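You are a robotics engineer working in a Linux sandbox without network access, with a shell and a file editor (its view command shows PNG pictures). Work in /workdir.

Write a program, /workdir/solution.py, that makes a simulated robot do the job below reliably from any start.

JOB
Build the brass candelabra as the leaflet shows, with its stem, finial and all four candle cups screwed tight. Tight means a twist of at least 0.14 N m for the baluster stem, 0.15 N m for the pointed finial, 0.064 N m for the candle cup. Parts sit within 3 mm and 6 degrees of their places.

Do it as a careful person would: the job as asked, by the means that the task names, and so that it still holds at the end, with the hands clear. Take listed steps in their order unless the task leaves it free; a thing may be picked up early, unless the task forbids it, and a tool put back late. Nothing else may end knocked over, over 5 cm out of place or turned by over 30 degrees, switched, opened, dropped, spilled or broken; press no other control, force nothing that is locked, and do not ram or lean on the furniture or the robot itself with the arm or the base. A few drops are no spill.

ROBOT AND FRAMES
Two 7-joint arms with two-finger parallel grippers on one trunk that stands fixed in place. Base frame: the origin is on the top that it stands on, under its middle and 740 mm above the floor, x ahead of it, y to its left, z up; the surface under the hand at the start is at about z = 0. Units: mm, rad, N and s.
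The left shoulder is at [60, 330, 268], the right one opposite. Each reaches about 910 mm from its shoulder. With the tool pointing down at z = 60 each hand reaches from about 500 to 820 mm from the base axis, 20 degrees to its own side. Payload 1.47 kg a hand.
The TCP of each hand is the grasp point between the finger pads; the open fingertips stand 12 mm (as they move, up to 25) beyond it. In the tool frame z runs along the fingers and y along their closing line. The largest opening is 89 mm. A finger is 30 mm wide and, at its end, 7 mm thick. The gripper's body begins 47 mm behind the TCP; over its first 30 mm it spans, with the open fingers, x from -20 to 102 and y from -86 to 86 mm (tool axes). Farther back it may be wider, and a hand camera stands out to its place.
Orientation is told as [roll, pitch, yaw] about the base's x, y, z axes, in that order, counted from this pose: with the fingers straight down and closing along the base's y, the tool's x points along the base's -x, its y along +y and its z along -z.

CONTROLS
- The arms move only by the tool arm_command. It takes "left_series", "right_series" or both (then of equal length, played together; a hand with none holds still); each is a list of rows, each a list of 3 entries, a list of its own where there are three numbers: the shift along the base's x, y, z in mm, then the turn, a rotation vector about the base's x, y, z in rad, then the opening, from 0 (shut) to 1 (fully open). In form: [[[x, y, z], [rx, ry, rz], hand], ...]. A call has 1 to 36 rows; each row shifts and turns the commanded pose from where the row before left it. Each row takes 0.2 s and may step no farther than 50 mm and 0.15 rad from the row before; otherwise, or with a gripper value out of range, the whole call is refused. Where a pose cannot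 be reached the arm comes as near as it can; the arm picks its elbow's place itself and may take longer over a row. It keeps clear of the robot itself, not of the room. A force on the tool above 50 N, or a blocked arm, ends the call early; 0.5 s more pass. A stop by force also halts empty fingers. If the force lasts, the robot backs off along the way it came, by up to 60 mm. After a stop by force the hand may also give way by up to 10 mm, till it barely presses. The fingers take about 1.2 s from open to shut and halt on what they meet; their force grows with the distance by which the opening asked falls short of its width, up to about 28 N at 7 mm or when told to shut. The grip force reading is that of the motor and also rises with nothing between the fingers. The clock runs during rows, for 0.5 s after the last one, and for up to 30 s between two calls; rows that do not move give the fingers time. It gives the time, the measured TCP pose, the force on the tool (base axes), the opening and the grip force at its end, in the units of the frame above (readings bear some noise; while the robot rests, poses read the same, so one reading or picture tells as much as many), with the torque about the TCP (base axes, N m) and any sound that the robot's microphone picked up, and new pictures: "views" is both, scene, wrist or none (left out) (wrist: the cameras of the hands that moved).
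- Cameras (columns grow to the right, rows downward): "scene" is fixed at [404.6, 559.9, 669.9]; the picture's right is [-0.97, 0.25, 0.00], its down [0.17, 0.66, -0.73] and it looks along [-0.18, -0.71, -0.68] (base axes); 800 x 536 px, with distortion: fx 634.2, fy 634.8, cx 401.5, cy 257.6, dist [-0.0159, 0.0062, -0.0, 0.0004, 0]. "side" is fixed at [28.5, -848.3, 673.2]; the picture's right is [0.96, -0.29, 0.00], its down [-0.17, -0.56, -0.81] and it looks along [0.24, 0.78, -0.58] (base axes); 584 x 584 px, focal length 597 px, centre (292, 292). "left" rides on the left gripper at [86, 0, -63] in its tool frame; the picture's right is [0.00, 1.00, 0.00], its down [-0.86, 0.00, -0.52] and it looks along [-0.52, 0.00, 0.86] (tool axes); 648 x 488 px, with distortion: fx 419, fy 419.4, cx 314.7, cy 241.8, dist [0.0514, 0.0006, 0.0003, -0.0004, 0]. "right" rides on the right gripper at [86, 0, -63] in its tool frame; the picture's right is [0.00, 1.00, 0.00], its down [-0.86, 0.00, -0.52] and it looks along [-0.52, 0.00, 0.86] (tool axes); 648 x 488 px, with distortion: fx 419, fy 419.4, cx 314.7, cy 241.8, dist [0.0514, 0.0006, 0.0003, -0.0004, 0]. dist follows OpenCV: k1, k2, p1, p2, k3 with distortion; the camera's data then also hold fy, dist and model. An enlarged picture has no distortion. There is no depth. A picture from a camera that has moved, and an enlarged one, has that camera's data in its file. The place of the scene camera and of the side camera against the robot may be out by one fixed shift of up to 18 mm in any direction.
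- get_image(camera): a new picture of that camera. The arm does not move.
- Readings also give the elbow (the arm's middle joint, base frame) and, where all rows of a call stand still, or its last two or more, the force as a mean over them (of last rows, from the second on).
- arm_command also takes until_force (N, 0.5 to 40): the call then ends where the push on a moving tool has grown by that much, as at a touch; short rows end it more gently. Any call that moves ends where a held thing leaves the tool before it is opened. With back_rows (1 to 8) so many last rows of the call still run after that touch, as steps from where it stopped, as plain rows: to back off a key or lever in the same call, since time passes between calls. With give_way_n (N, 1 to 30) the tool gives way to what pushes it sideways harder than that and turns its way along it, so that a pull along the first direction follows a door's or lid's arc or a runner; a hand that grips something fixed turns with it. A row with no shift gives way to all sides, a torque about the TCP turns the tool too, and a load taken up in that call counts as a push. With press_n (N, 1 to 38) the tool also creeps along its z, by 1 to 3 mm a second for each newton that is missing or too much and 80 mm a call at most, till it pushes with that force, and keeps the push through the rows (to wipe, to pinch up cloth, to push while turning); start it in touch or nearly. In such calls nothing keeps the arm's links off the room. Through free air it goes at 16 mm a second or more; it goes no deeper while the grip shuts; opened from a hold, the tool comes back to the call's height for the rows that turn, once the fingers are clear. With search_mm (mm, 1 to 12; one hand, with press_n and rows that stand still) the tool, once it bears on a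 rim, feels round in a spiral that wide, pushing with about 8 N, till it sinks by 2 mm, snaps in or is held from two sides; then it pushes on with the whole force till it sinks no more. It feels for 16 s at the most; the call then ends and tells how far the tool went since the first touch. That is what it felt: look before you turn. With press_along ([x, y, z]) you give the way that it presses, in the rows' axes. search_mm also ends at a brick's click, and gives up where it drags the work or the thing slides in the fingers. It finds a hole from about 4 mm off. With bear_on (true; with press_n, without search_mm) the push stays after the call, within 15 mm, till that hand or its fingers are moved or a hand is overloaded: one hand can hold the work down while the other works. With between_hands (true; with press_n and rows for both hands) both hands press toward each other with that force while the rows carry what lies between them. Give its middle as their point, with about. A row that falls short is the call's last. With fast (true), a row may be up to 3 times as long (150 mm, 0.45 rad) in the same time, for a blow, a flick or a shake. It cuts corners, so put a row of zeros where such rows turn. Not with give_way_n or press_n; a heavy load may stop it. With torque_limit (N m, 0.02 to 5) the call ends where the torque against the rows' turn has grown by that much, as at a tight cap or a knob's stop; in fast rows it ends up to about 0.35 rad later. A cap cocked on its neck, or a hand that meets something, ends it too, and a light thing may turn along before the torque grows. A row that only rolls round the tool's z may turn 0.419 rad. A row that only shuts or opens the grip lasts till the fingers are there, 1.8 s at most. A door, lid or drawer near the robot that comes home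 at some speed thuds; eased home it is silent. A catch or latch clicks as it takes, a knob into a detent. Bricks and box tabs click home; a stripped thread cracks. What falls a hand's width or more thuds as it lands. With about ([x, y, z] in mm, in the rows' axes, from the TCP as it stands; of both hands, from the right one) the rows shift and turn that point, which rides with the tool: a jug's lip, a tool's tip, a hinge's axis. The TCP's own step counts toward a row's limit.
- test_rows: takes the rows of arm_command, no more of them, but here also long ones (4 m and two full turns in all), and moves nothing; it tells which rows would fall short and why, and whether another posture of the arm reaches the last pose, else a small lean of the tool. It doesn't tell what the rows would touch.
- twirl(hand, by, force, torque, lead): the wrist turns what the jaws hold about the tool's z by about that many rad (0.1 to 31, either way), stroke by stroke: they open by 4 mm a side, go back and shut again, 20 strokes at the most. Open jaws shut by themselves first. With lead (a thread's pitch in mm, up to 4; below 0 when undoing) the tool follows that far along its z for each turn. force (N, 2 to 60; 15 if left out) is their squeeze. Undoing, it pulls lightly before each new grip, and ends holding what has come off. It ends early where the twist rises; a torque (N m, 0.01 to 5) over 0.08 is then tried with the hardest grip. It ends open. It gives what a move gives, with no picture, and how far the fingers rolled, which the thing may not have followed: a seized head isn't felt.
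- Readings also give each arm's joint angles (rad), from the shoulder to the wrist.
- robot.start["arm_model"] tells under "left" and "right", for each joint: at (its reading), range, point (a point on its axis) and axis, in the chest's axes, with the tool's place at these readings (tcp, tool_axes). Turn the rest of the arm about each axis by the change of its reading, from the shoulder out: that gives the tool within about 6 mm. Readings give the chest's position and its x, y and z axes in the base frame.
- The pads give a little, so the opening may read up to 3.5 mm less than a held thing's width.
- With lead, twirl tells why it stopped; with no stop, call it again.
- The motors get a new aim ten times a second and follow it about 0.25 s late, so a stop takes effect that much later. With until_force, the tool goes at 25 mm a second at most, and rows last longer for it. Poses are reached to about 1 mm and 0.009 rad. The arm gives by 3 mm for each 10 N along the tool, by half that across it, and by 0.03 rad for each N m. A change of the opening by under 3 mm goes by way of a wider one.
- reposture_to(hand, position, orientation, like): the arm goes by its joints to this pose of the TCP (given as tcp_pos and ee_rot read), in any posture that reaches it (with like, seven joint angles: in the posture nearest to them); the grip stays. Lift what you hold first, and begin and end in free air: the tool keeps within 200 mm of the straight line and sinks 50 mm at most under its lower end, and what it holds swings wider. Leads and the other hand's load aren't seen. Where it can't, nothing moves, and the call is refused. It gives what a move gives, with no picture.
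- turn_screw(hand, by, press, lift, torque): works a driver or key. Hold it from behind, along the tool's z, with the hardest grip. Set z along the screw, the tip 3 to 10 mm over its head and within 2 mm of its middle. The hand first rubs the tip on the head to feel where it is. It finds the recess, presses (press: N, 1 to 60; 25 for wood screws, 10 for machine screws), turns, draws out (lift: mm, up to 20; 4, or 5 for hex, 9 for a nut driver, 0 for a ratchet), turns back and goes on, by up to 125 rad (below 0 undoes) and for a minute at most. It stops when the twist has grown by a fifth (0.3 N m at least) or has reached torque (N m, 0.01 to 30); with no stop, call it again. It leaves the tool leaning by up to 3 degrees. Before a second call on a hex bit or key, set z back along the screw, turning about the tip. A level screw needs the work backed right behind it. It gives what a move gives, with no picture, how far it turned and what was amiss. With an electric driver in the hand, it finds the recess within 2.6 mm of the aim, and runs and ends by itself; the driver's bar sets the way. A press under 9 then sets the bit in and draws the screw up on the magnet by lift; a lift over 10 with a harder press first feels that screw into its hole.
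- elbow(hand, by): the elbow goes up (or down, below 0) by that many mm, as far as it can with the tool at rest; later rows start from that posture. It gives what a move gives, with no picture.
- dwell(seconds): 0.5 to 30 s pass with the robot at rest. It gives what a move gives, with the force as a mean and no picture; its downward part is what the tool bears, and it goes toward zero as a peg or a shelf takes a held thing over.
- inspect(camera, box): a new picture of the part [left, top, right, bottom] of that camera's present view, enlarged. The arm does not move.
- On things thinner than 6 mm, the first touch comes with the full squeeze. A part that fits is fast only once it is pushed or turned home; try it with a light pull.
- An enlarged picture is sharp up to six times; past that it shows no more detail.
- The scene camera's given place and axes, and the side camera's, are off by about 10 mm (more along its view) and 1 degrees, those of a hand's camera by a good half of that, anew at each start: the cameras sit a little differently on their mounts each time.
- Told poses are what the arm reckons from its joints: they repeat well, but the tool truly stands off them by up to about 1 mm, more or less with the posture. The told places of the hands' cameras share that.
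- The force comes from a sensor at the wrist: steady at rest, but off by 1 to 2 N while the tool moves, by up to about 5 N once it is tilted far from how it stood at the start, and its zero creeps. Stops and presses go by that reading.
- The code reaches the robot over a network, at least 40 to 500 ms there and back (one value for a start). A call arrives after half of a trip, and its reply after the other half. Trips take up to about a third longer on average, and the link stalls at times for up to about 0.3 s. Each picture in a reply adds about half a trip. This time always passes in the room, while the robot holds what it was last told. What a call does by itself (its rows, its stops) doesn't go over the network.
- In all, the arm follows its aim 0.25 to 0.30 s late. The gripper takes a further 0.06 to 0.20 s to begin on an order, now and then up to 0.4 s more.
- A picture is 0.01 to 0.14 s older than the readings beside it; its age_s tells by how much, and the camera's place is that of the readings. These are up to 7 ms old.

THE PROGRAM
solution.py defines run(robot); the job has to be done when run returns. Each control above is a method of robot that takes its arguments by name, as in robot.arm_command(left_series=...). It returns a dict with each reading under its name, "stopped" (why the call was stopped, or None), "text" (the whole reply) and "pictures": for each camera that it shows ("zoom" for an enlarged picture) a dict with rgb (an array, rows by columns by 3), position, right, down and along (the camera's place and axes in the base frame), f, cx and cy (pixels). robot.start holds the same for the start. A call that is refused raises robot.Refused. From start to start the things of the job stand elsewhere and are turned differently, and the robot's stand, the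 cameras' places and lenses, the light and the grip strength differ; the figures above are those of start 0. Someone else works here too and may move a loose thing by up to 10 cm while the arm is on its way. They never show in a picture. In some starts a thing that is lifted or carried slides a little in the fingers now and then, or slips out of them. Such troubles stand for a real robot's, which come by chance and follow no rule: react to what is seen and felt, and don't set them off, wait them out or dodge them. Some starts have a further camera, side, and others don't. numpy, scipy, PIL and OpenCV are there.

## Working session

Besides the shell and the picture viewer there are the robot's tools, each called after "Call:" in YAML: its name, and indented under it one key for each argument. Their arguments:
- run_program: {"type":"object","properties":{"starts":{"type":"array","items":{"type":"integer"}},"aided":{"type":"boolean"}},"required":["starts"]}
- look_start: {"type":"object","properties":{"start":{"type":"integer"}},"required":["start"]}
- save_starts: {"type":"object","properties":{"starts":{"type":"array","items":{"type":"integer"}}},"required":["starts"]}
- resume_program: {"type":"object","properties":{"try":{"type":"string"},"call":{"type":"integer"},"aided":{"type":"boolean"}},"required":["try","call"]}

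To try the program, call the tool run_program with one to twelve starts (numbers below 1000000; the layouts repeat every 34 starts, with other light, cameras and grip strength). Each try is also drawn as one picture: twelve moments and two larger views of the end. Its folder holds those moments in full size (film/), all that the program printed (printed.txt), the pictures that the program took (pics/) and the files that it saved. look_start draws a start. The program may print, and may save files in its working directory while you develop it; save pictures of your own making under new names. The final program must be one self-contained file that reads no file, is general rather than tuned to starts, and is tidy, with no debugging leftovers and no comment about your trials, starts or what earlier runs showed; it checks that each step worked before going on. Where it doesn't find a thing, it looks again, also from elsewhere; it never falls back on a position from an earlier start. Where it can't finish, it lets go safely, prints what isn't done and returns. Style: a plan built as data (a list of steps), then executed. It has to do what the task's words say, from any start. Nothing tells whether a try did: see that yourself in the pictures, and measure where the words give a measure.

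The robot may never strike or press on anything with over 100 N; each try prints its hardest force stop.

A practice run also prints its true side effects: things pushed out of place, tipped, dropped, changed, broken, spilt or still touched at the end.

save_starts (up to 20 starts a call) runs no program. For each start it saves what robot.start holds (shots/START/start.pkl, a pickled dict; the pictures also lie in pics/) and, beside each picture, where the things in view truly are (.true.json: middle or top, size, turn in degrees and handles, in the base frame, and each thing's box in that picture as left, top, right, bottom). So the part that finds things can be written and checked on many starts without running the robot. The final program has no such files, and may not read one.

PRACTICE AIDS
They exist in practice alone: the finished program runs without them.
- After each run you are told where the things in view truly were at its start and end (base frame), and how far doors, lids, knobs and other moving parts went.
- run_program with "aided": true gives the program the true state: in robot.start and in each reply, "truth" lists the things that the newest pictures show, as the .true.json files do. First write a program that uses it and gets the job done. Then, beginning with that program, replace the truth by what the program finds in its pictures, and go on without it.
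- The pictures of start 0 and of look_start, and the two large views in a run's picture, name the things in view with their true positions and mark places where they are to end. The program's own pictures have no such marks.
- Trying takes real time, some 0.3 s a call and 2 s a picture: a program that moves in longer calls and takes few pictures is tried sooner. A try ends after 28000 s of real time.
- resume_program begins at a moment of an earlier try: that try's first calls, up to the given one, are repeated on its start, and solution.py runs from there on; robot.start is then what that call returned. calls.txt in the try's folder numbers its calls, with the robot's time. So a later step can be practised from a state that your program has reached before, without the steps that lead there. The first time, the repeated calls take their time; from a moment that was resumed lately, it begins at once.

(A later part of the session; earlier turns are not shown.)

```bash
cd /workdir && cat src/j_bench.py src/k_handle.py
```

```text
# ---------------------------------------------------------------- the bench: what lies where, and getting about

STATIONS = (((230, 120), (480, 120), (500, 400), (300, 430)),
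            ((250, 0), (420, 30), (560, 280), (420, 520), (230, 560), (280, 250)))
FOUND = 0.15  # the share of a part's edges that have to be seen where it is taken to be


class Bench:
    """The two hands, and what they have found on the table."""

    def __init__(self, robot):
        self.hands = [Hand(robot, "left"), Hand(robot, "right")]
        self.parts, self.ground, self.dead_ends = [], None, []
        self.surveys, self.stale = 0, True

    def loose(self, kind=None):
        return [part for part in self.parts if not part.mounted and kind in (None, part.kind)]

    def mounted(self, kind=None):
        return [part for part in self.parts if part.mounted and kind in (None, part.kind)]

    def other(self, hand):
        return self.hands[hand is self.hands[0]]

    def planner(self, without=None, givers=()):
        solids = [part.skin for part in self.parts if part is not without] + [hand.surface(5) for hand in givers]
        return Planner(self.ground, solids, self.dead_ends)

    def givers(self):
        return [hand for hand in self.hands if hand.presents]

    def rise(self, hand):
        """Takes the hand up into free air, the way it came."""
        places = hand.way_out or [np.r_[hand.tool[:2, 3], SAFE_HEIGHT - 15]]
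        frames, hand.way_out = [pose(place, hand.tool[:3, :3]) for place in places if place[2] > hand.tool[2, 3] + 3], []
        if frames:
            hand.move(*frames)

    def over(self, hand, heading, reach, height):
        return tool_down(hand.chain.shoulder * [1, 1, 0] + turn(heading * Z) @ X * reach + height * Z, heading + np.pi)

    def park(self, hand):
        if not hand.parked:
            self.rise(hand)
            hand.parked = self.swing(hand, self.over(hand, hand.outward, 560, 420))

    def swing(self, hand, frame, joints=None):
        """Goes through free air to a pose, by a higher way where the direct one is not clear; tells whether it arrived."""
        joints = hand.chain.posture(frame) if joints is None else joints
        if self.swing_is_clear(hand, joints) and hand.swing(frame, joints):
            return True
        for position in (hand.tool[:3, 3], frame[:3, 3]):
            high = self.over(hand, bearing(position - hand.chain.shoulder), 400, 450)
            hand.swing(high, hand.chain.posture(high))
        return hand.swing(frame, joints)

    def swing_is_clear(self, hand, joints):
        if self.ground is None:
            return True
        frames = hand.chain.forward(np.linspace(hand.joints, joints, 14)[1:-1])[0]
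        planner, load = self.planner(hand.held), apply(hand.hold, hand.held.shape.skin[:150]) if hand.held else None
        return all(planner.crowding(frame, float(hand.gap), load) < 0.5 for frame in frames)

    def travel(self, hand, frame, joints=None):
        if not self.other(hand).presents:
            self.park(self.other(hand))
        self.rise(hand)
        return self.swing(hand, frame, joints)

    def enter(self, route):
        """Goes to a route's gate and on to its hover; tells whether the arm can get to its end."""
        hand = route.hand
        if not self.travel(hand, route.gate, route.joints) or not hand.can_move(route.hover, route.end):
            self.dead_ends.append((hand.side, route.end))
            return False
        hand.way_out = [route.hover[:3, 3], route.gate[:3, 3]]
        hand.go(route.hover, settle=1)
        return True

    def make_room(self):
        """Brings the hands up, the left one to its own side."""
        for hand in self.hands:
            hand.move(shifted(hand.tool, max(350 - hand.tool[2, 3], 0) * Z))
        self.hands[0].move(tool_down((400, max(250, self.hands[0].tool[1, 3]), 350), 0))

    def orbit(self, hand, place, slant=np.pi / 4):
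        """Four pictures from above a place, a quarter turn apart."""
        if not self.travel(hand, tool_down((*place, SAFE_HEIGHT - 10), bearing(place - hand.chain.shoulder[:2]) + slant)):
            return []
        way, views = 1 if hand.roll_room(1) > hand.roll_room(-1) else -1, []
        for by in (0, 1, 1, 1):
            hand.roll(way * by * np.pi / 2)
            views.append(hand.view())
        return views

    def survey(self, stations):
        views = []
        for hand in sorted(self.hands, key=lambda hand: hand.parked):
            hand.set_gap(FULL_GAP)
            own = []
            for x, y in stations:
                own += self.orbit(hand, np.array([x, y * hand.outward]), np.pi / 4 + 0.25 * (self.surveys % 3 == 2))
            if hand.lens.beside_fingers is None:
                learn_table_tint(hand.lens, own)
                calibrate(hand.lens, own)
            views += own
        self.surveys += 1
        return views

    def take_stock(self):
        """Finds every part that is not yet on the candelabra, and what else stands on the table."""
        views, mounted = [], self.mounted()
        wanted = {kind: count - len(self.mounted(kind)) for kind, count in COUNTS.items()}
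        for stations in STATIONS:
            views += self.survey(stations)
            if mounted:
                self.find_candelabra(views)
            self.parts = mounted + find_parts(views, wanted, mounted)
            if len(self.parts) == sum(COUNTS.values()):
                break
        self.ground, self.stale = Ground(views, self.parts), False
        keep(self, views)  # DEV

    def find_candelabra(self, views):
        """Follows the candelabra, should it have been pushed or turned."""
        foot = self.mounted("foot")[0]
        seen = self.refit(foot, views_of(foot, views), (3, 3, 1, 0.1, 0.1, 0.1), play=0.6)
        seen = seen if seen.support > FOUND else next(iter(find_parts(views, {"foot": 1})), foot)
        self.move_candelabra((seen.frame - foot.frame)[:3, 3] * [1, 1, 0])
        marks = self.mounted("arm") or self.mounted("hub")

        def seen_turned(by):
            fits = []
            for part in marks[:2]:
                guess = Part(part.kind, turned(part.frame, by * Z, foot.centre))
                fits.append(fit(part.shape, guess.frame, views_of(guess, views)[:4], (2, 2, 1, 0.1, 0.1, 2), reach=(4, 2), play=0.6))
            more = np.mean([rotation_vector(frame[:3, :3] @ part.frame[:3, :3].T)[2] for (frame, _), part in zip(fits, marks)])
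            return sum(support for _, support in fits) - 0.02 * abs(by), more

        if marks:
            self.move_candelabra(by=max(map(seen_turned, np.arange(-10, 11) * 0.075))[1])

    def move_candelabra(self, shift=np.zeros(3), by=0.0):
        centre = self.mounted("foot")[0].centre
        for part in self.mounted():
            part.frame = shifted(turned(part.frame, by * Z, centre), shift)

    def shot(self, hand, point, radius):
        """An enlarged picture, with what the hands put in its way."""
        view = hand.view(point, radius)
        view.screens = np.concatenate([hand.surface(1.5, slice(2))] + [other.surface(1.5, slice(4)) for other in self.givers()])
        view.load = apply(hand.held.frame, hand.held.shape.points) if hand.held else np.zeros((0, 3))
        return view

    def look(self, hand, point, radius):
        """Two enlarged pictures of a place, from either side of a roll of the tool; the last from where the hand stands."""
        home, planner = hand.tool, self.planner(hand.held, self.givers())
        load = apply(hand.hold, hand.held.shape.skin[:150]) if hand.held else None
        for by in sorted((1.55, -1.55, 0.9, -0.9), key=lambda by: (-abs(by), -hand.roll_room(np.sign(by)))):
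            sweep = [home @ pose(rotation=turn(Z * by * share)) for share in (0.25, 0.5, 0.75, 1)]
            sight = apply(inverse(sweep[-1] @ CAMERA_ON_TOOL), point)
            if (hand.roll_room(np.sign(by)) > abs(by) + 0.1 and (np.abs(sight[:2]) < sight[2] * np.array([0.6, 0.45])).all()
                    and max(planner.crowding(frame, float(hand.gap), load) for frame in sweep) < 2 and hand.can_move(sweep[-1])):
                hand.roll(by)
                first = self.shot(hand, point, radius)
                hand.roll(-by)
                break
        else:
            hand.move(shifted(home, 50 * Z), settle=1)
            first = self.shot(hand, point, radius)
            hand.move(home, settle=1)
        return [first, self.shot(hand, point, radius)]

    def refit(self, part, views, slack, **options):
        """The part as the views show it, with an eye to what hides it."""
        near = [apply(other.frame, other.shape.points) for other in self.parts if other is not part
                and all(other is not hand.held for hand in self.hands) and length(other.centre - part.centre) < 130]
        screened = [copy.copy(view) for view in views]
        for view in screened:
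            view.screens = np.concatenate([view.screens, view.load, *near])
        seen = best_fit(part.kind, part.frame, screened, slack, **options)
        record(part, seen, screened)  # DEV
        return seen

    def locate(self, hand, part):
        """Looks closely at a loose part and corrects its pose."""
        upright = part.kind != "arm" and part.tilt < 0.1 and not self.other(hand).presents
        views = self.look(hand, part.centre, 0.55 * part.shape.span + 14)
        seen = self.refit(part, views, (4, 4, 2, 0.1, 0.1, 10) if upright else (4, 4, 3, 5, 5, 5), reach=(8, 4, 2, 1))
        if seen.support < FOUND:
            self.stale = True
            raise Setback(f"the {part.kind} is no longer where it was")
        rest = min((0, PEG_TOP), key=lambda z: abs(z - seen.frame[2, 3]))
        part.frame = shifted(seen.frame, (rest - seen.frame[2, 3]) * Z) if upright and abs(rest - seen.frame[2, 3]) < 3 else seen.frame


# ---------------------------------------------------------------- picking up, carrying and setting down

MEETING_POINT = np.array([370.0, 0.0, 335.0])
CLEAR_OF_SITE = 190.0


def spun(frame):
    """A pose in every turn about its own z."""
    return [frame @ pose(rotation=turn(Z * by)) for by in STEPS_ROUND]


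def upended(frame, axis):
    """The rotation of a pose, tipped the shortest way till its z lies along the axis."""
    return turn(unit(np.cross(frame[:3, 2], axis)) * angle(frame[:3, 2], axis)) @ frame[:3, :3]


def cramped(places):
    """The cost of working over places, for their nearness to the robot."""
    return sum(5 * ramp((220 if post[1] else 205) - apart(places, post), 0, 50) for post, _, _ in POSTS)


class Handler(Bench):
    """Moves loose parts about."""

    def __init__(self, robot):
        super().__init__(robot)
        self.site = None

    def pick(self, transfer):
        """Takes a part up; tells whether the arm could get to it."""
        part, grasp, hand = transfer.part, transfer.grasp, transfer.fetch.hand
        note("PICK", describe(transfer))  # DEV
        hand.opening = grasp.gap / FULL_GAP
        if not self.enter(transfer.fetch):
            return False
        planned = part.frame
        self.locate(hand, part)
        end = (part.frame if part.kind == "arm" else pose(part.frame[:3, 3], upended(planned, part.frame[:3, 2]))) @ grasp.tool
        if np.isinf(self.planner(part, self.givers()).crowding(end, grasp.gap - 2, gap_at_end=grasp.pinch.width + 3)):
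            raise Setback(f"the {part.kind} lies too near to something for that grasp")
        hand.go(shifted(end, -35 * end[:3, 2]), step=20, settle=1)
        self.grip(hand, part, end, grasp.pinch)
        giver = self.other(hand)
        if giver.presents:
            giver.let_go(giver.pinch.width + 9)
            giver.go(shifted(giver.tool, -80 * giver.tool[:3, 2]), step=20)
            giver.way_out = []
        hand.go(shifted(hand.tool, 20 * Z), step=5)
        return True

    def grip(self, hand, part, end, pinch):
        """Goes the last of the way to a grasp and shuts the fingers on the part."""
        arrived = hand.move(end, step=6, guard=7) or hand.move(end, step=2, guard=7)
        if arrived:
            hand.move(end, settle=1)
            hand.set_gap(0)
        if not arrived or not -4.5 < hand.gap - pinch.width < 3:
            self.stale = True
            hand.set_gap(pinch.width + 14)
            raise Setback(f"the fingers did not shut on the {part.kind}")
        off = apply(inverse(end), hand.tool[:3, 3]) * [1, 0, 1]
        hand.held, hand.hold, hand.pinch = part, shifted(inverse(end) @ part.frame, -off), pinch

    def check_grasp(self, hand):
        """Looks how the part sits in the fingers; tells whether it has slid or turned there."""
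        part, axes = hand.held, hand.tool[:3, :3]
        view = self.shot(hand, part.centre - 8 * Z, 0.5 * part.shape.span + 22)
        down, pivot = unit(-Z + axes[2, 1] * axes[:, 1]), apply(part.frame, np.array(hand.pinch.point, float))

        def seen_from(slide, by):
            guess = shifted(turned(part.frame, by * axes[:, 1], pivot), slide * down)
            return Part(part.kind, *fit(part.shape, guess, [view], (2, 0.3, 3, 0.7, 3, 1), axes, reach=(4, 2, 1), play=0.2))

        def moved(seen):
            return np.linalg.norm(apply(seen.frame, part.shape.skin) - part.skin, axis=1).max()

        fits = [seen_from(slide, 0) for slide in (0, 5, 10, 16, 22, 28)]
        if max(seen.support for seen in fits) < 1.5 * FOUND:
            fits += [seen_from(slide, by) for slide in (0, 6, 12) for by in (-0.4, -0.25, -0.12, 0.12, 0.25, 0.4)]
        seen = max(fits, key=lambda seen: seen.support - 0.02 * min(moved(seen), 3))
        record(part, seen, [view], "hold", axes)  # DEV
        if seen.support < FOUND or moved(seen) < 2:
            return False
        hand.hold, part.frame = inverse(hand.tool) @ seen.frame, seen.frame
        return True

    def carry(self, hand, goal):
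        """Brings the part in the hand to the hover over the goal; gives the route."""
        for _ in range(5):
            route = self.planner(hand.held).bring(hand, hand.held, Grasp(inverse(hand.hold), hand.pinch), goal)
            if not route:
                break
            note("BRING", describe(route))  # DEV
            if self.enter(route):
                self.check_grasp(hand)
                return route
        raise Setback(f"there is no way to bring the {hand.held.kind} there")

    def free_spots(self, part):
        """Flat, open places away from the site, for a part to stand on or, less gladly, to lie as it does."""
        places, radius = self.ground.places[::5, ::5].reshape(-1, 2), part.shape.skin[:, :2].std(0).max() * 1.7
        others = [other.skin[:, :2] for other in self.parts if other is not part]
        space = cKDTree(np.concatenate(others + [[(-1e3, 0)]])).query(places)[0] - radius
        room = self.ground.at(self.ground.room, places) - radius
        costs = (cramped(places) + cramped(places - [30, 0]) + 2 * ramp(60 - space, 0, 45) + ramp(35 - room, 0, 25)
                 + 3 * ramp(170 - self.ground.at(self.ground.elbow_room, places), 0, 80) + apart(places, part.centre) / 1000
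                 + 2 * ramp(CLEAR_OF_SITE + radius + 15 - apart(places, self.site), 0, 40)
                 + sum(0.8 * ramp(apart(places, hand.chain.shoulder), 580, 680) for hand in self.hands))
        costs[(space < 15) | (room < 8) | (apart(places, self.site) < CLEAR_OF_SITE - 25 + radius)] = 100
        frames, frame_costs = [], []
        for _ in range(4):
            best = costs.argmin()
            for rotation, extra in [(np.eye(3), 0)] + [(part.frame[:3, :3], 4)] * (part.tilt > 0.3):
                points = part.shape.points @ rotation.T
                lying = pose(-np.r_[(rotation @ part.shape.middle)[:2], points[:, 2].min()], rotation)
                frames += [frame @ lying for frame in spun(pose((*places[best], 0)))[::2]]
                frame_costs += [costs[best] + extra] * 12
            costs[apart(places, places[best]) < 120] = 100
        return Goal(frames, lambda grasp, tools: lean_of(tools) < 1.1, np.array(frame_costs))

    def lower_and_release(self, hand, frame):
        """Sets the part in the hand down on the table, in this pose."""
        part = hand.held
        end = frame @ inverse(hand.hold)
        hand.go(shifted(end, 25 * Z), settle=1)
        hand.move(shifted(end, 5 * Z), step=4, guard=6)
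        for _ in range(3):
            hand.move(shifted(end, -4 * Z), step=1.5, guard=4)
            if hand.tool[2, 3] < end[2, 3] + 2.5:
                break
        hand.let_go(hand.pinch.width + 12)
        part.frame = shifted(part.frame, (frame - part.frame)[2, 3] * Z)
        self.stale |= abs(hand.tool[2, 3] - end[2, 3]) > 3
        self.rise(hand)

    def set_down(self, hand):
        self.lower_and_release(hand, self.carry(hand, self.free_spots(hand.held)).goal)

    def plan_and_pick(self, part, goal, hands=None):
        """Picks a part up so that it can be brought to the goal; gives the hand, or None."""
        for _ in range(5):
            transfer = self.planner(part, self.givers()).transfer(hands or self.hands, part, goal, self.planner(part))
            if not transfer:
                break
            if self.pick(transfer):
                return transfer.fetch.hand
        return None

    def set_aside(self, part):
        """Moves a part to a free spot; tells whether that was possible."""
        hand = self.plan_and_pick(part, self.free_spots(part))
        if hand:
            self.set_down(hand)
        return hand is not None

    def meeting(self, giver):
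        """Where a hand holds an arm upright by its peg or collar, so that the other hand can take it from above."""
        taker = Grasp(tool_down(np.array([20, 0, 46]), 0), PINCHES["arm"][0])
        taken = apply(taker.tool, gripper_points(taker.gap, 8, slice(7)))

        def suits(grasp, tools):
            free = not grasp.pinch.firm and box_distances(grasp.tool, grasp.gap - 3, taken).min() > 3
            return free & (tools[:, 1, 2] * giver.outward < -0.55)

        return Goal([frame @ pose(-SHAPES["arm"].middle) for frame in spun(pose(MEETING_POINT))], suits, depth=-30, lean_weight=0.1)

    def hand_over(self, giver, goal):
        """Passes the arm in a hand to the other hand; gives that one."""
        giver.go(self.carry(giver, self.meeting(giver)).goal @ inverse(giver.hold), settle=1)
        giver.presents = True
        if not self.plan_and_pick(giver.held, goal, [self.other(giver)]):
            raise Setback("the other hand cannot take the arm over")
        return self.other(giver)

    def neighbours(self, part, within):
        """The loose parts within a distance of this one, the nearest first."""
        tree = cKDTree(part.skin)
        gaps = [(tree.query(other.skin)[0].min(), other) for other in self.loose() if other is not part and other.kind != "foot"]
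        return [other for gap, other in sorted(gaps, key=lambda entry: entry[0]) if gap < within]

    def uncover(self, part):
        """Sets aside what leans on a part."""
        for other in self.neighbours(part, 5):
            if other.tilt > max(part.tilt, 0.1) or other.skin[:, 2].min() > part.skin[:, 2].min() + 4:
                self.set_aside(other)

    def ways(self, part, goal):
        """The first moves by which a part may get to the goal, cheapest first: their costs, what follows, and the transfers."""
        planner, ways = self.planner(part), []

        def consider(sequel, extra, hands, first_goal):
            transfer = planner.transfer(hands, part, first_goal)
            if transfer:
                ways.append((transfer.cost + extra, sequel, transfer))

        consider("fit", 0, self.hands, goal)
        if not ways or ways[0][0] > 6:
            consider("set down", 7 if part.kind == "arm" else 3, self.hands, self.free_spots(part))
            for giver in self.hands if part.kind == "arm" and part.tilt > 0.6 else ():
                consider("hand over", 2, [giver], self.meeting(giver))
        return sorted(ways, key=lambda way: way[0])

    def take(self, part, goal):
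        """Gets a part into a hand, by a grasp that suits the goal; gives the hand."""
        self.uncover(part)
        relays = 0
        for _ in range(8):
            ways = [way for way in self.ways(part, goal) if relays < 2 or way[1] != "set down"]
            if (not ways or ways[0][0] > 16) and any(self.set_aside(other) for other in self.neighbours(part, 40)):
                continue
            if not ways:
                break
            _, sequel, transfer = ways[0]
            hand = transfer.fetch.hand
            if self.pick(transfer):
                if sequel != "set down":
                    return hand if sequel == "fit" else self.hand_over(hand, goal)
                self.set_down(hand)
                relays += 1
        raise Setback(f"there is no way to take the {part.kind} there")
```

```bash
cd /workdir && cat src/l_build.py dev/hooks.py dev/build.py dev/sub.py
```

```text
# ---------------------------------------------------------------- building

@dataclass(frozen=True)
class Joint:
    """How a part joins its host."""
    host: str
    seats: list  # the part's poses in the host's frame
    depth: float  # how far it goes down over the stud or into the hole
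    pitch: float = 0.0
    turns: float = 0.0
    twist: float = 0.0  # N m that count as tight
    press: float = 0.0  # N with which the candelabra is held down meanwhile


JOINTS = {
    "stem": Joint("foot", [pose(33.7 * Z)], 14.3, pitch=1.25, turns=4.6, twist=0.14, press=14),
    "hub": Joint("stem", [pose(105.2 * Z)], 29.8),
    "finial": Joint("hub", [pose(18 * Z)], 11.8, pitch=1.0, turns=5.8, twist=0.15, press=14),
    "arm": Joint("hub", [pose(HOLE_CIRCLE * quarter @ X + Z, quarter) for quarter in QUARTERS], 17.0),
    "pan": Joint("arm", [pose((ARM_REACH, 0, 46))], 12.0),
    "cup": Joint("arm", [pose((ARM_REACH, 0, 48.3))], 9.7, pitch=1.0, turns=3.0, twist=0.064, press=3),
}
TIPS = (HOLE_CIRCLE + ARM_REACH) * np.array([quarter @ X for quarter in QUARTERS])
IN_THE_WAY = {"stem": 0, "hub": 90, "finial": 90, "arm": 135, "pan": 160, "cup": 160}  # nearer to the site, a part would be shut in
PROBES = [np.zeros(3)] + [radius * turn(Z * (k + 0.3) * 2 * np.pi / count) @ X for radius, count in ((1.2, 5), (2.4, 9)) for k in range(count)]
GIVE = np.array([0.15, 0.15, 0.3])  # mm for each N


class Builder(Handler):
    """The steps of the plan."""

    def site_costs(self, places):
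        """How much trouble it would be to build at each place."""
        tips = places[:, None, None] + np.array([TIPS @ turn(Z * by).T for by in STEPS_ROUND[:6]])[..., :2]
        costs = cramped(tips).sum(2).min(1) + 8 * ramp(150 - self.ground.at(self.ground.elbow_room, places), 0, 40)
        for part in self.loose():
            if part.kind != "foot":
                beyond = {"pan": 90, "cup": 90, "arm": 45}.get(part.kind, 0)
                costs += np.min([ramp(apart(places, hand.chain.shoulder) + beyond, 610, 660)
                                 + (not 200 < apart(part.centre, hand.chain.shoulder) < 700) for hand in self.hands], 0)
                costs += (1.5 if part.kind == "arm" else 1) * (apart(places, part.centre) < IN_THE_WAY[part.kind])
        return costs

    def choose_site(self):
        """Takes the foot's own place for the site, unless another one is clearly better."""
        foot, places = self.the("foot"), self.ground.places[::3, ::3].reshape(-1, 2)
        places = places[(self.ground.at(self.ground.room, places) > 66) & (apart(places, foot.centre) < 400)]
        places = np.r_[[foot.centre[:2]], places]
        crowd = sum(cKDTree(part.skin[:, :2]).query(places)[0] < 68 for part in self.loose() if part is not foot)
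        costs = self.site_costs(places)
        costs[1:] += 1.5 + apart(places[1:], foot.centre) / 200 + crowd[1:] + 5 * (foot.tilt > 0.1)
        costs[0] += 100 * (foot.tilt > 0.1)
        self.site = places[costs.argmin()]
        if not self.planner(foot).transfer(self.hands, foot, Goal(spun(pose((*self.site, 100))), lambda grasp, tools: True)):
            self.site = places[0]
        note("SITE", foot.centre, costs[0], self.site, costs.min())  # DEV

    def clear_site(self):
        """Sets aside the parts that the candelabra would shut in."""
        moves = apart(self.the("foot").centre, self.site) > 5
        for part in sorted(self.loose(), key=lambda part: -part.centre[2]):
            if part.kind != "foot" and (apart(part.centre, self.site) < IN_THE_WAY[part.kind]
                                        or moves and apart(part.skin, self.site).min() < 68):
                self.uncover(part)
                self.set_aside(part)

    def stand_foot(self):
        """Brings the foot to the site, carrying it just over what lies between."""
        foot = self.the("foot")
        if apart(foot.centre, self.site) > 5 and not foot.mounted:
            self.uncover(foot)
            goal = Goal(spun(pose((*self.site, 0))), lambda grasp, tools: lean_of(tools) < 1.1)
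            hand = self.plan_and_pick(foot, goal)
            if hand:
                planner, load = self.planner(foot), apply(hand.hold, foot.shape.skin)
                target = pose((*self.site, 0), upended(foot.frame, Z))
                for height in (20, 40, 65, 95):
                    way = [shifted(frame, (height - frame[2, 3]) * Z) @ inverse(hand.hold) for frame in (foot.frame, target)]
                    if planner.follow(hand, *way, hand.joints, float(hand.gap), load)[1] < 9 and hand.can_move(*way):
                        hand.way_out = []
                        hand.go(*way, step=15)
                        self.check_grasp(hand)
                        break
                else:
                    target = self.carry(hand, goal).goal
                self.lower_and_release(hand, target)
        foot.mounted, self.site = True, foot.centre[:2]

    def the(self, kind):
        """The part of a kind that is to be dealt with next."""
        parts = self.loose(kind) or self.mounted(kind)[:COUNTS[kind] == 1]
        if not parts:
            self.stale = True
            raise Setback(f"no {kind} is to be seen")
        return min(parts, key=lambda part: 0 if self.site is None else apart(part.centre, self.site))

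    def free_seats(self, kind):
        """The hosts that lack a part of this kind, each with the pose that the part is to have."""
        seats = [(host, host.frame @ seat) for host in self.mounted(JOINTS[kind].host) for seat in JOINTS[kind].seats]
        return [(host, seat) for host, seat in seats if all(apart(part.frame[:3, 3], seat[:3, 3]) > 12 for part in self.mounted(kind))]

    def seat_goal(self, kind):
        joint, frames = JOINTS[kind], [pose(seat[:3, 3], upended(seat, Z)) for _, seat in self.free_seats(kind)]
        frames = frames if kind == "arm" else [frame for seat in frames for frame in spun(seat)]
        costs = np.array([cramped(apply(frame, TIPS)).sum() if kind == "hub" else 0 for frame in frames])
        lean = 0.12 if joint.pitch else 0.9
        return Goal(frames, lambda grasp, tools: grasp.pinch.firm & (lean_of(tools) < lean), costs - costs.min(), joint.depth)

    def locate_host(self, hand, host, point):
        """Looks closely at a part of the candelabra, and lets the others follow what is seen."""
        views = self.look(hand, (point + host.centre) / 2, 0.55 * host.shape.span + 14)
        slack = (4, 4, 2, 1.5, 1.5, 4) if host.kind == "arm" else (4, 4, 1.5, 0.1, 0.1, 10)
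        seen = self.refit(host, views, slack, reach=(8, 4, 2, 1))
        if seen.support < FOUND:
            self.stale = True
            raise Setback(f"the {host.kind} is not where it was")
        if host.kind == "arm":
            axis = self.mounted("hub")[0].centre
            self.move_candelabra(by=bearing(turn(-Z * bearing(point - axis)) @ (apply(seen.frame, ARM_REACH * X + 46 * Z) - axis)))
            self.move_candelabra((seen.frame - host.frame)[:3, 3] * [1, 1, 0])
        else:
            self.move_candelabra((seen.frame - host.frame)[:3, 3] * [1, 1, 0])
            if host.kind == "hub":
                by = bearing(host.frame[:3, :3].T @ seen.frame[:3, 0])
                self.move_candelabra(by=(by + np.pi / 4) % (np.pi / 2) - np.pi / 4)
                seen.frame[:3, :3] = host.frame[:3, :3]
        host.frame = seen.frame

    def insert(self, hand, goal):
        """Brings the part in the hand over its stud or into its hole, as far as it goes without turning."""
        part, joint = hand.held, JOINTS[hand.held.kind]
        aim = self.carry(hand, goal).goal[:3, 3]

        def nearest_seat():
            return min(self.free_seats(part.kind), key=lambda entry: apart(entry[1][:3, 3], aim))

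        for probes in (PROBES[:6], PROBES):
            self.locate_host(hand, nearest_seat()[0], aim)
            seat = nearest_seat()[1]
            seat = pose(seat[:3, 3], upended(seat if part.kind == "arm" else part.frame, Z))
            end = seat @ inverse(hand.hold)
            if np.isinf(self.planner(part).crowding(end, float(hand.gap))):
                raise Setback(f"the hand has no room at the seat of the {part.kind}")
            hand.go(shifted(end, (joint.depth + 15) * Z), step=20)
            for probe in probes:
                if self.sink(hand, shifted(end, probe), joint):
                    part.mounted = True
                    return seat
            hand.go(shifted(end, (joint.depth + 55) * Z), step=15, settle=1)
            self.check_grasp(hand)
        raise Setback(f"the {part.kind} does not go on")

    def sink(self, hand, end, joint):
        """Lowers the part towards its seat, giving way where it rubs; tells whether it got there."""
        start = shifted(end, (joint.depth + 2.5) * Z)
        hand.go(shifted(hand.tool, max(0, (start - hand.tool)[2, 3]) * Z), start, step=5, settle=1)
        hand.go(start, settle=2)
        rest, stop = hand.force, joint.pitch * joint.turns
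        for guard in (4, 5, 7, 9):
            aside = GIVE * (hand.force - rest) * [1, 1, 0]
            hand.command([(aside, np.zeros(3))] + [(-1.5 * Z, np.zeros(3))] * int((hand.tool - end)[2, 3] / 1.5 + 3), until_force=guard)
            left = (hand.tool - end)[2, 3]
            note("SINK", left.round(1), hand.force - rest, (hand.tool - end)[:2, 3])  # DEV
            if left < stop + 1.5 or (left > joint.depth - 2 and guard > 4):
                break
        return left < stop + 2

    def screw(self, hand, part, turns):
        """Turns the part in the hand by about so many turns and on till it is tight, then lets go."""
        joint, turned_by = JOINTS[part.kind], 0.0
        aim, gap = 2 * joint.twist - 0.02, hand.pinch.width + 10
        hand.held = None
        while turned_by < (joint.turns + 2.5) * 2 * np.pi:
            if hand.roll_room(1) < 1.2:
                self.regrip(hand, gap, hand.roll_room(-1) - 0.35)
            free_run = (turns - 0.35) * 2 * np.pi - turned_by
            by, before = min(hand.roll_room(1) - 0.35, free_run if free_run > 0.4 else 3), hand.joints[6]
            ran = hand.roll(by, step=0.41 if free_run > 0.4 else 0.1, axis=-Z, press_n=4, torque_limit=aim * 0.7)
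            turned_by += by
            note("STROKE", round(turned_by / 2 / np.pi, 2), hand.tool[:3, 3], hand.force, hand.torque)  # DEV
            if not ran and self.tighten(hand, joint, aim, gap):
                part.tight = True
                break
        hand.set_gap(gap + 4)
        if not part.tight:
            raise Setback(f"the {part.kind} does not get tight")

    def regrip(self, hand, gap, back):
        """Opens the fingers, rolls back and shuts them again."""
        width = float(hand.gap)
        hand.set_gap(gap)
        hand.roll(-back, axis=-Z)
        rest = hand.force
        hand.set_gap(0)
        if abs(hand.gap - width) > 3:
            raise Setback("the part is no longer between the fingers")
        hand.command([(GIVE * (hand.force - rest) * [1, 1, 0], np.zeros(3))])

    def tighten(self, hand, joint, aim, gap):
        """Turns on in small steps till the twist holds at the aim; tells whether it did."""
        self.regrip(hand, gap, max(0.2, 2 - hand.roll_room(1)))
        rest, twist = hand.torque[2], 0.0
        hand.command([Hand.STILL] * 4, press_n=joint.press)
        for _ in range(20):
            hand.command([(np.zeros(3), -Z * np.clip((aim + 0.03 - twist) / 3, 0.025, 0.07)), Hand.STILL, Hand.STILL])
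            twist = hand.torque[2] - rest
            note("TWIST", round(twist, 2), hand.force)  # DEV
            if twist >= aim:
                return True
        return twist > 1.3 * joint.twist

    def check_seat(self, hand, part, seat):
        """Looks whether a part that has been let go sits as it should; if not, it counts as loose again."""
        joint = JOINTS[part.kind]
        hand.go(shifted(hand.tool, (joint.depth + 55) * Z), step=15, settle=1)
        part.frame = seat
        views = self.look(hand, part.centre, 0.55 * part.shape.span + 18)
        slack = (4, 4, 3, 2, 2, 4) if part.kind == "arm" else (4, 4, 3, 2, 2, 10)
        fits = []
        for share in (0, 0.5, 1):
            part.frame = shifted(seat, share * joint.depth * Z)
            fits.append(self.refit(part, views, slack, reach=(6, 3, 1.5, 1)))
        seen = max(fits, key=lambda seen: seen.support)
        part.frame, off = seen.frame, (seen.frame - seat)[:3, 3]
        note("SEAT", part.kind, off, round(np.degrees(seen.tilt), 1), round(seen.support, 2))  # DEV
        if seen.support < FOUND or abs(off[2]) > 2.2 or seen.tilt > 0.09 or length(off) > 8:
            part.mounted = part.tight = False
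            self.stale |= seen.support < FOUND
            raise Setback(f"the {part.kind} does not sit in its place")
        if part.kind in ("stem", "hub", "finial"):
            part.frame = pose(seat[:3, 3], upended(seen.frame, Z))
            self.move_candelabra(off * [1, 1, 0])

    def mount(self, kind, count):
        """Puts a part on the candelabra, so that it has so many of that kind, and screws it tight if it has a thread."""
        joint = JOINTS[kind]
        if len(self.mounted(kind)) < count:
            part, goal = self.the(kind), self.seat_goal(kind)
            hand = self.take(part, goal)
            seat = self.insert(hand, goal)
            if joint.pitch:
                self.screw(hand, part, joint.turns)
            else:
                hand.let_go(Grasp(None, hand.pinch).gap)
            self.check_seat(hand, part, seat)
        for part in self.mounted(kind):
            if joint.pitch and not part.tight:
                self.screw_again(part)

    def screw_again(self, part):
        """Takes hold of a part that is on its thread, and turns it till it is tight."""
        pinch = PINCHES[part.kind][0]
        grasp = Grasp(tool_down(pinch.point + (fingertip(pinch.width) - pinch.depth) * Z, 0), pinch)
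        goal = Goal(spun(pose(part.frame[:3, 3])), lambda grasp, tools: True, depth=JOINTS[part.kind].depth)
        routes = [self.planner(part).bring(hand, part, grasp, goal) for hand in self.hands]
        for route in sorted(filter(None, routes), key=lambda route: route.cost):
            hand = route.hand
            hand.opening = grasp.gap / FULL_GAP
            if self.enter(route):
                self.locate(hand, part)
                self.grip(hand, part, pose(part.frame[:3, 3], route.goal[:3, :3]) @ grasp.tool, pinch)
                part.tight = False
                self.screw(hand, part, 0)
                return
        raise Setback(f"there is no way to the {part.kind}")

    def retighten(self, kind):
        """Tightens a part once more, and with it the threads below it."""
        self.screw_again(self.the(kind))

    def free_hands(self):
        """Sets down what the hands hold and takes them up."""
        for hand in sorted(self.hands, key=lambda hand: hand.presents):
            if hand.held:
                hand.presents = False
                self.set_down(hand)
            elif hand.opening == 0:
                hand.set_gap(hand.gap + 14)
            self.rise(hand)

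    def withdraw(self):
        for hand in self.hands:
            self.park(hand)

    def perform(self, action, *arguments):
        """Does one step of the plan, starting it anew after a setback; tells whether it is done."""
        for _ in range(TRIES):
            try:
                self.free_hands()
                if self.stale and action != "make_room":
                    self.take_stock()
                getattr(self, action)(*arguments)
                return True
            except Setback as setback:
                print(f"{action}{arguments}: {setback}")
                note("SETBACK", action, arguments, setback)  # DEV
                self.stale |= isinstance(setback, Slipped)
        return False


TRIES = 6
PLAN = [
    ("make_room",),
    ("choose_site",),
    ("clear_site",),
    ("stand_foot",),
    ("mount", "stem", 1),
    ("mount", "hub", 1),
    ("mount", "finial", 1),
    *[("mount", kind, count) for kind in ("arm", "pan", "cup") for count in (1, 2, 3, 4)],
    ("retighten", "finial"),
    ("withdraw",),
]


def run(robot):
    builder = Builder(robot)
    for number, step in enumerate(PLAN):
        note("STEP", step)  # DEV
        if not builder.perform(*step):
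            builder.perform("withdraw")
            print("Not done:", *PLAN[number:-1])
            return
    print("The candelabra is built.")

# ---- dev hooks
import os, pickle, time, traceback
np.set_printoptions(precision=2,suppress=True,linewidth=200)
DEBUG=None
class _D: log=None; t=0; calls=0; t0=time.time(); n=0; surveys=0
def note(*a):
    if _D.log is None: _D.log=open('log.txt','w')
    print(f"[{_D.t:.0f}s c{_D.calls} r{time.time()-_D.t0:.0f}]",*a,file=_D.log,flush=True)
def trace(hand,r):
    _D.t=r['t']; extra=[l[:150] for l in r['text'].split('\n') if not l.startswith(('left_','right_','chest','t:'))] if _D.calls else []
    note('  .',hand.side[0],r[hand.side+'_tcp_pos'],np.array(r[hand.side+'_ee_rot']),'F',r[hand.side+'_force'],'T',r[hand.side+'_wrist_torque'],'g',r[hand.side+'_finger_gap'],'q',hand.joints,*extra)
def describe(x):
    if isinstance(x,Transfer): return f"{x.part.kind} {x.part.centre.round()} tilt {np.degrees(x.part.tilt):.0f} pinch {PINCHES[x.part.kind].index(x.grasp.pinch)} cost {x.cost:.1f} fetch {describe(x.fetch)} bring {describe(x.bring)}"
    return f"{x.hand.side[0]}{x.end[:3,3].round()} lean {np.degrees(lean_of(x.end)):.0f} c{x.cost:.1f}"
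def keep(bench,views):
    note('STOCK',len(bench.parts),[(p.kind,p.centre.round().astype(int).tolist(),int(np.degrees(p.tilt)),round(p.support,2)) for p in bench.loose()])
    pickle.dump(dict(parts=[(p.kind,p.frame,p.support,p.mounted) for p in bench.parts],ground=bench.ground.__dict__,
        lens={h.side:h.lens.__dict__ for h in bench.hands},views=[dict(v.__dict__,rgb=cv2.imencode('.jpg',v.rgb,[1,95])[1],lens='left' if v.lens is bench.hands[0].lens else 'right') for v in views]),open(f'stock{_D.surveys}.pkl','wb')); _D.surveys+=1
def record(part,seen,views,tag='fit',axes=np.eye(3)):
    _D.n+=1; d=(seen.centre-part.centre)@axes; w=np.degrees(rotation_vector(seen.frame[:3,:3]@part.frame[:3,:3].T))@axes
    note(tag.upper(),_D.n,part.kind,'at',seen.frame[:3,3],'moved',d,w,'support',round(seen.support,2))
    os.makedirs('fits',exist_ok=True); ims=[]
    for v in views[:2]:
        im=v.rgb.copy(); p,a,o=visible_edges(part.shape,seen.frame,v)
        for uv in (v.project(p) if len(p) else []): cv2.circle(im,tuple((uv*8).round().astype(int).tolist()),8,(255,0,0),-1,cv2.LINE_AA,3)
        ims.append(cv2.resize(im,(648,488)))
    if ims: cv2.imwrite(f'fits/{_D.n:03d}_{tag}_{part.kind}.jpg',np.hstack(ims)[:,:,::-1])
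    pickle.dump(dict(kind=part.kind,guess=part.frame,seen=seen.frame,axes=axes,views=[dict(v.__dict__,rgb=cv2.imencode('.jpg',v.rgb,[1,95])[1],screens=np.float16(v.screens),load=np.float16(v.load),lens=dict(mount=v.lens.mount,table_tint=v.lens.table_tint)) for v in views]),open(f'fits/{_D.n:03d}.pkl','wb'))
class _Count:
    def __init__(s,r): s._r=r; s.start=r.start; s.Refused=r.Refused
    def __getattr__(s,k):
        f=getattr(s._r,k)
        def g(**a):
            _D.calls+=1
            return f(**a)
        return g
_run=run
def run(robot):
    try: _run(_Count(robot))
    except Exception: note(traceback.format_exc()); raise
import glob,sys,re
src=''.join(open(f).read() for f in sorted(glob.glob('/workdir/src/*.py')))
if 'final' in sys.argv:
    src=''.join(l for l in src.splitlines(True) if not l.rstrip().endswith('# DEV'))
    src=re.sub(r'\n{4,}','\n\n\n',src).rstrip()+'\n'
else: src+=open('/workdir/dev/hooks.py').read()
compile(src,'s','exec'); open('/workdir/solution.py','w').write(src); print(len(src.splitlines()),'lines')
def sub(f,a,b,n=1):
    f='/workdir/src/'+f+'.py'; s=open(f).read(); assert s.count(a)>=1,(f,a); open(f,'w').write(s.replace(a,b) if n==0 else s.replace(a,b,n))
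def fn(f,start,end,new):
    """replace from the text `start` up to (not including) the text `end`"""
    f='/workdir/src/'+f+'.py'; s=open(f).read(); i=s.index(start); j=s.index(end,i+1) if end else len(s); open(f,'w').write(s[:i]+new+s[j:])
```

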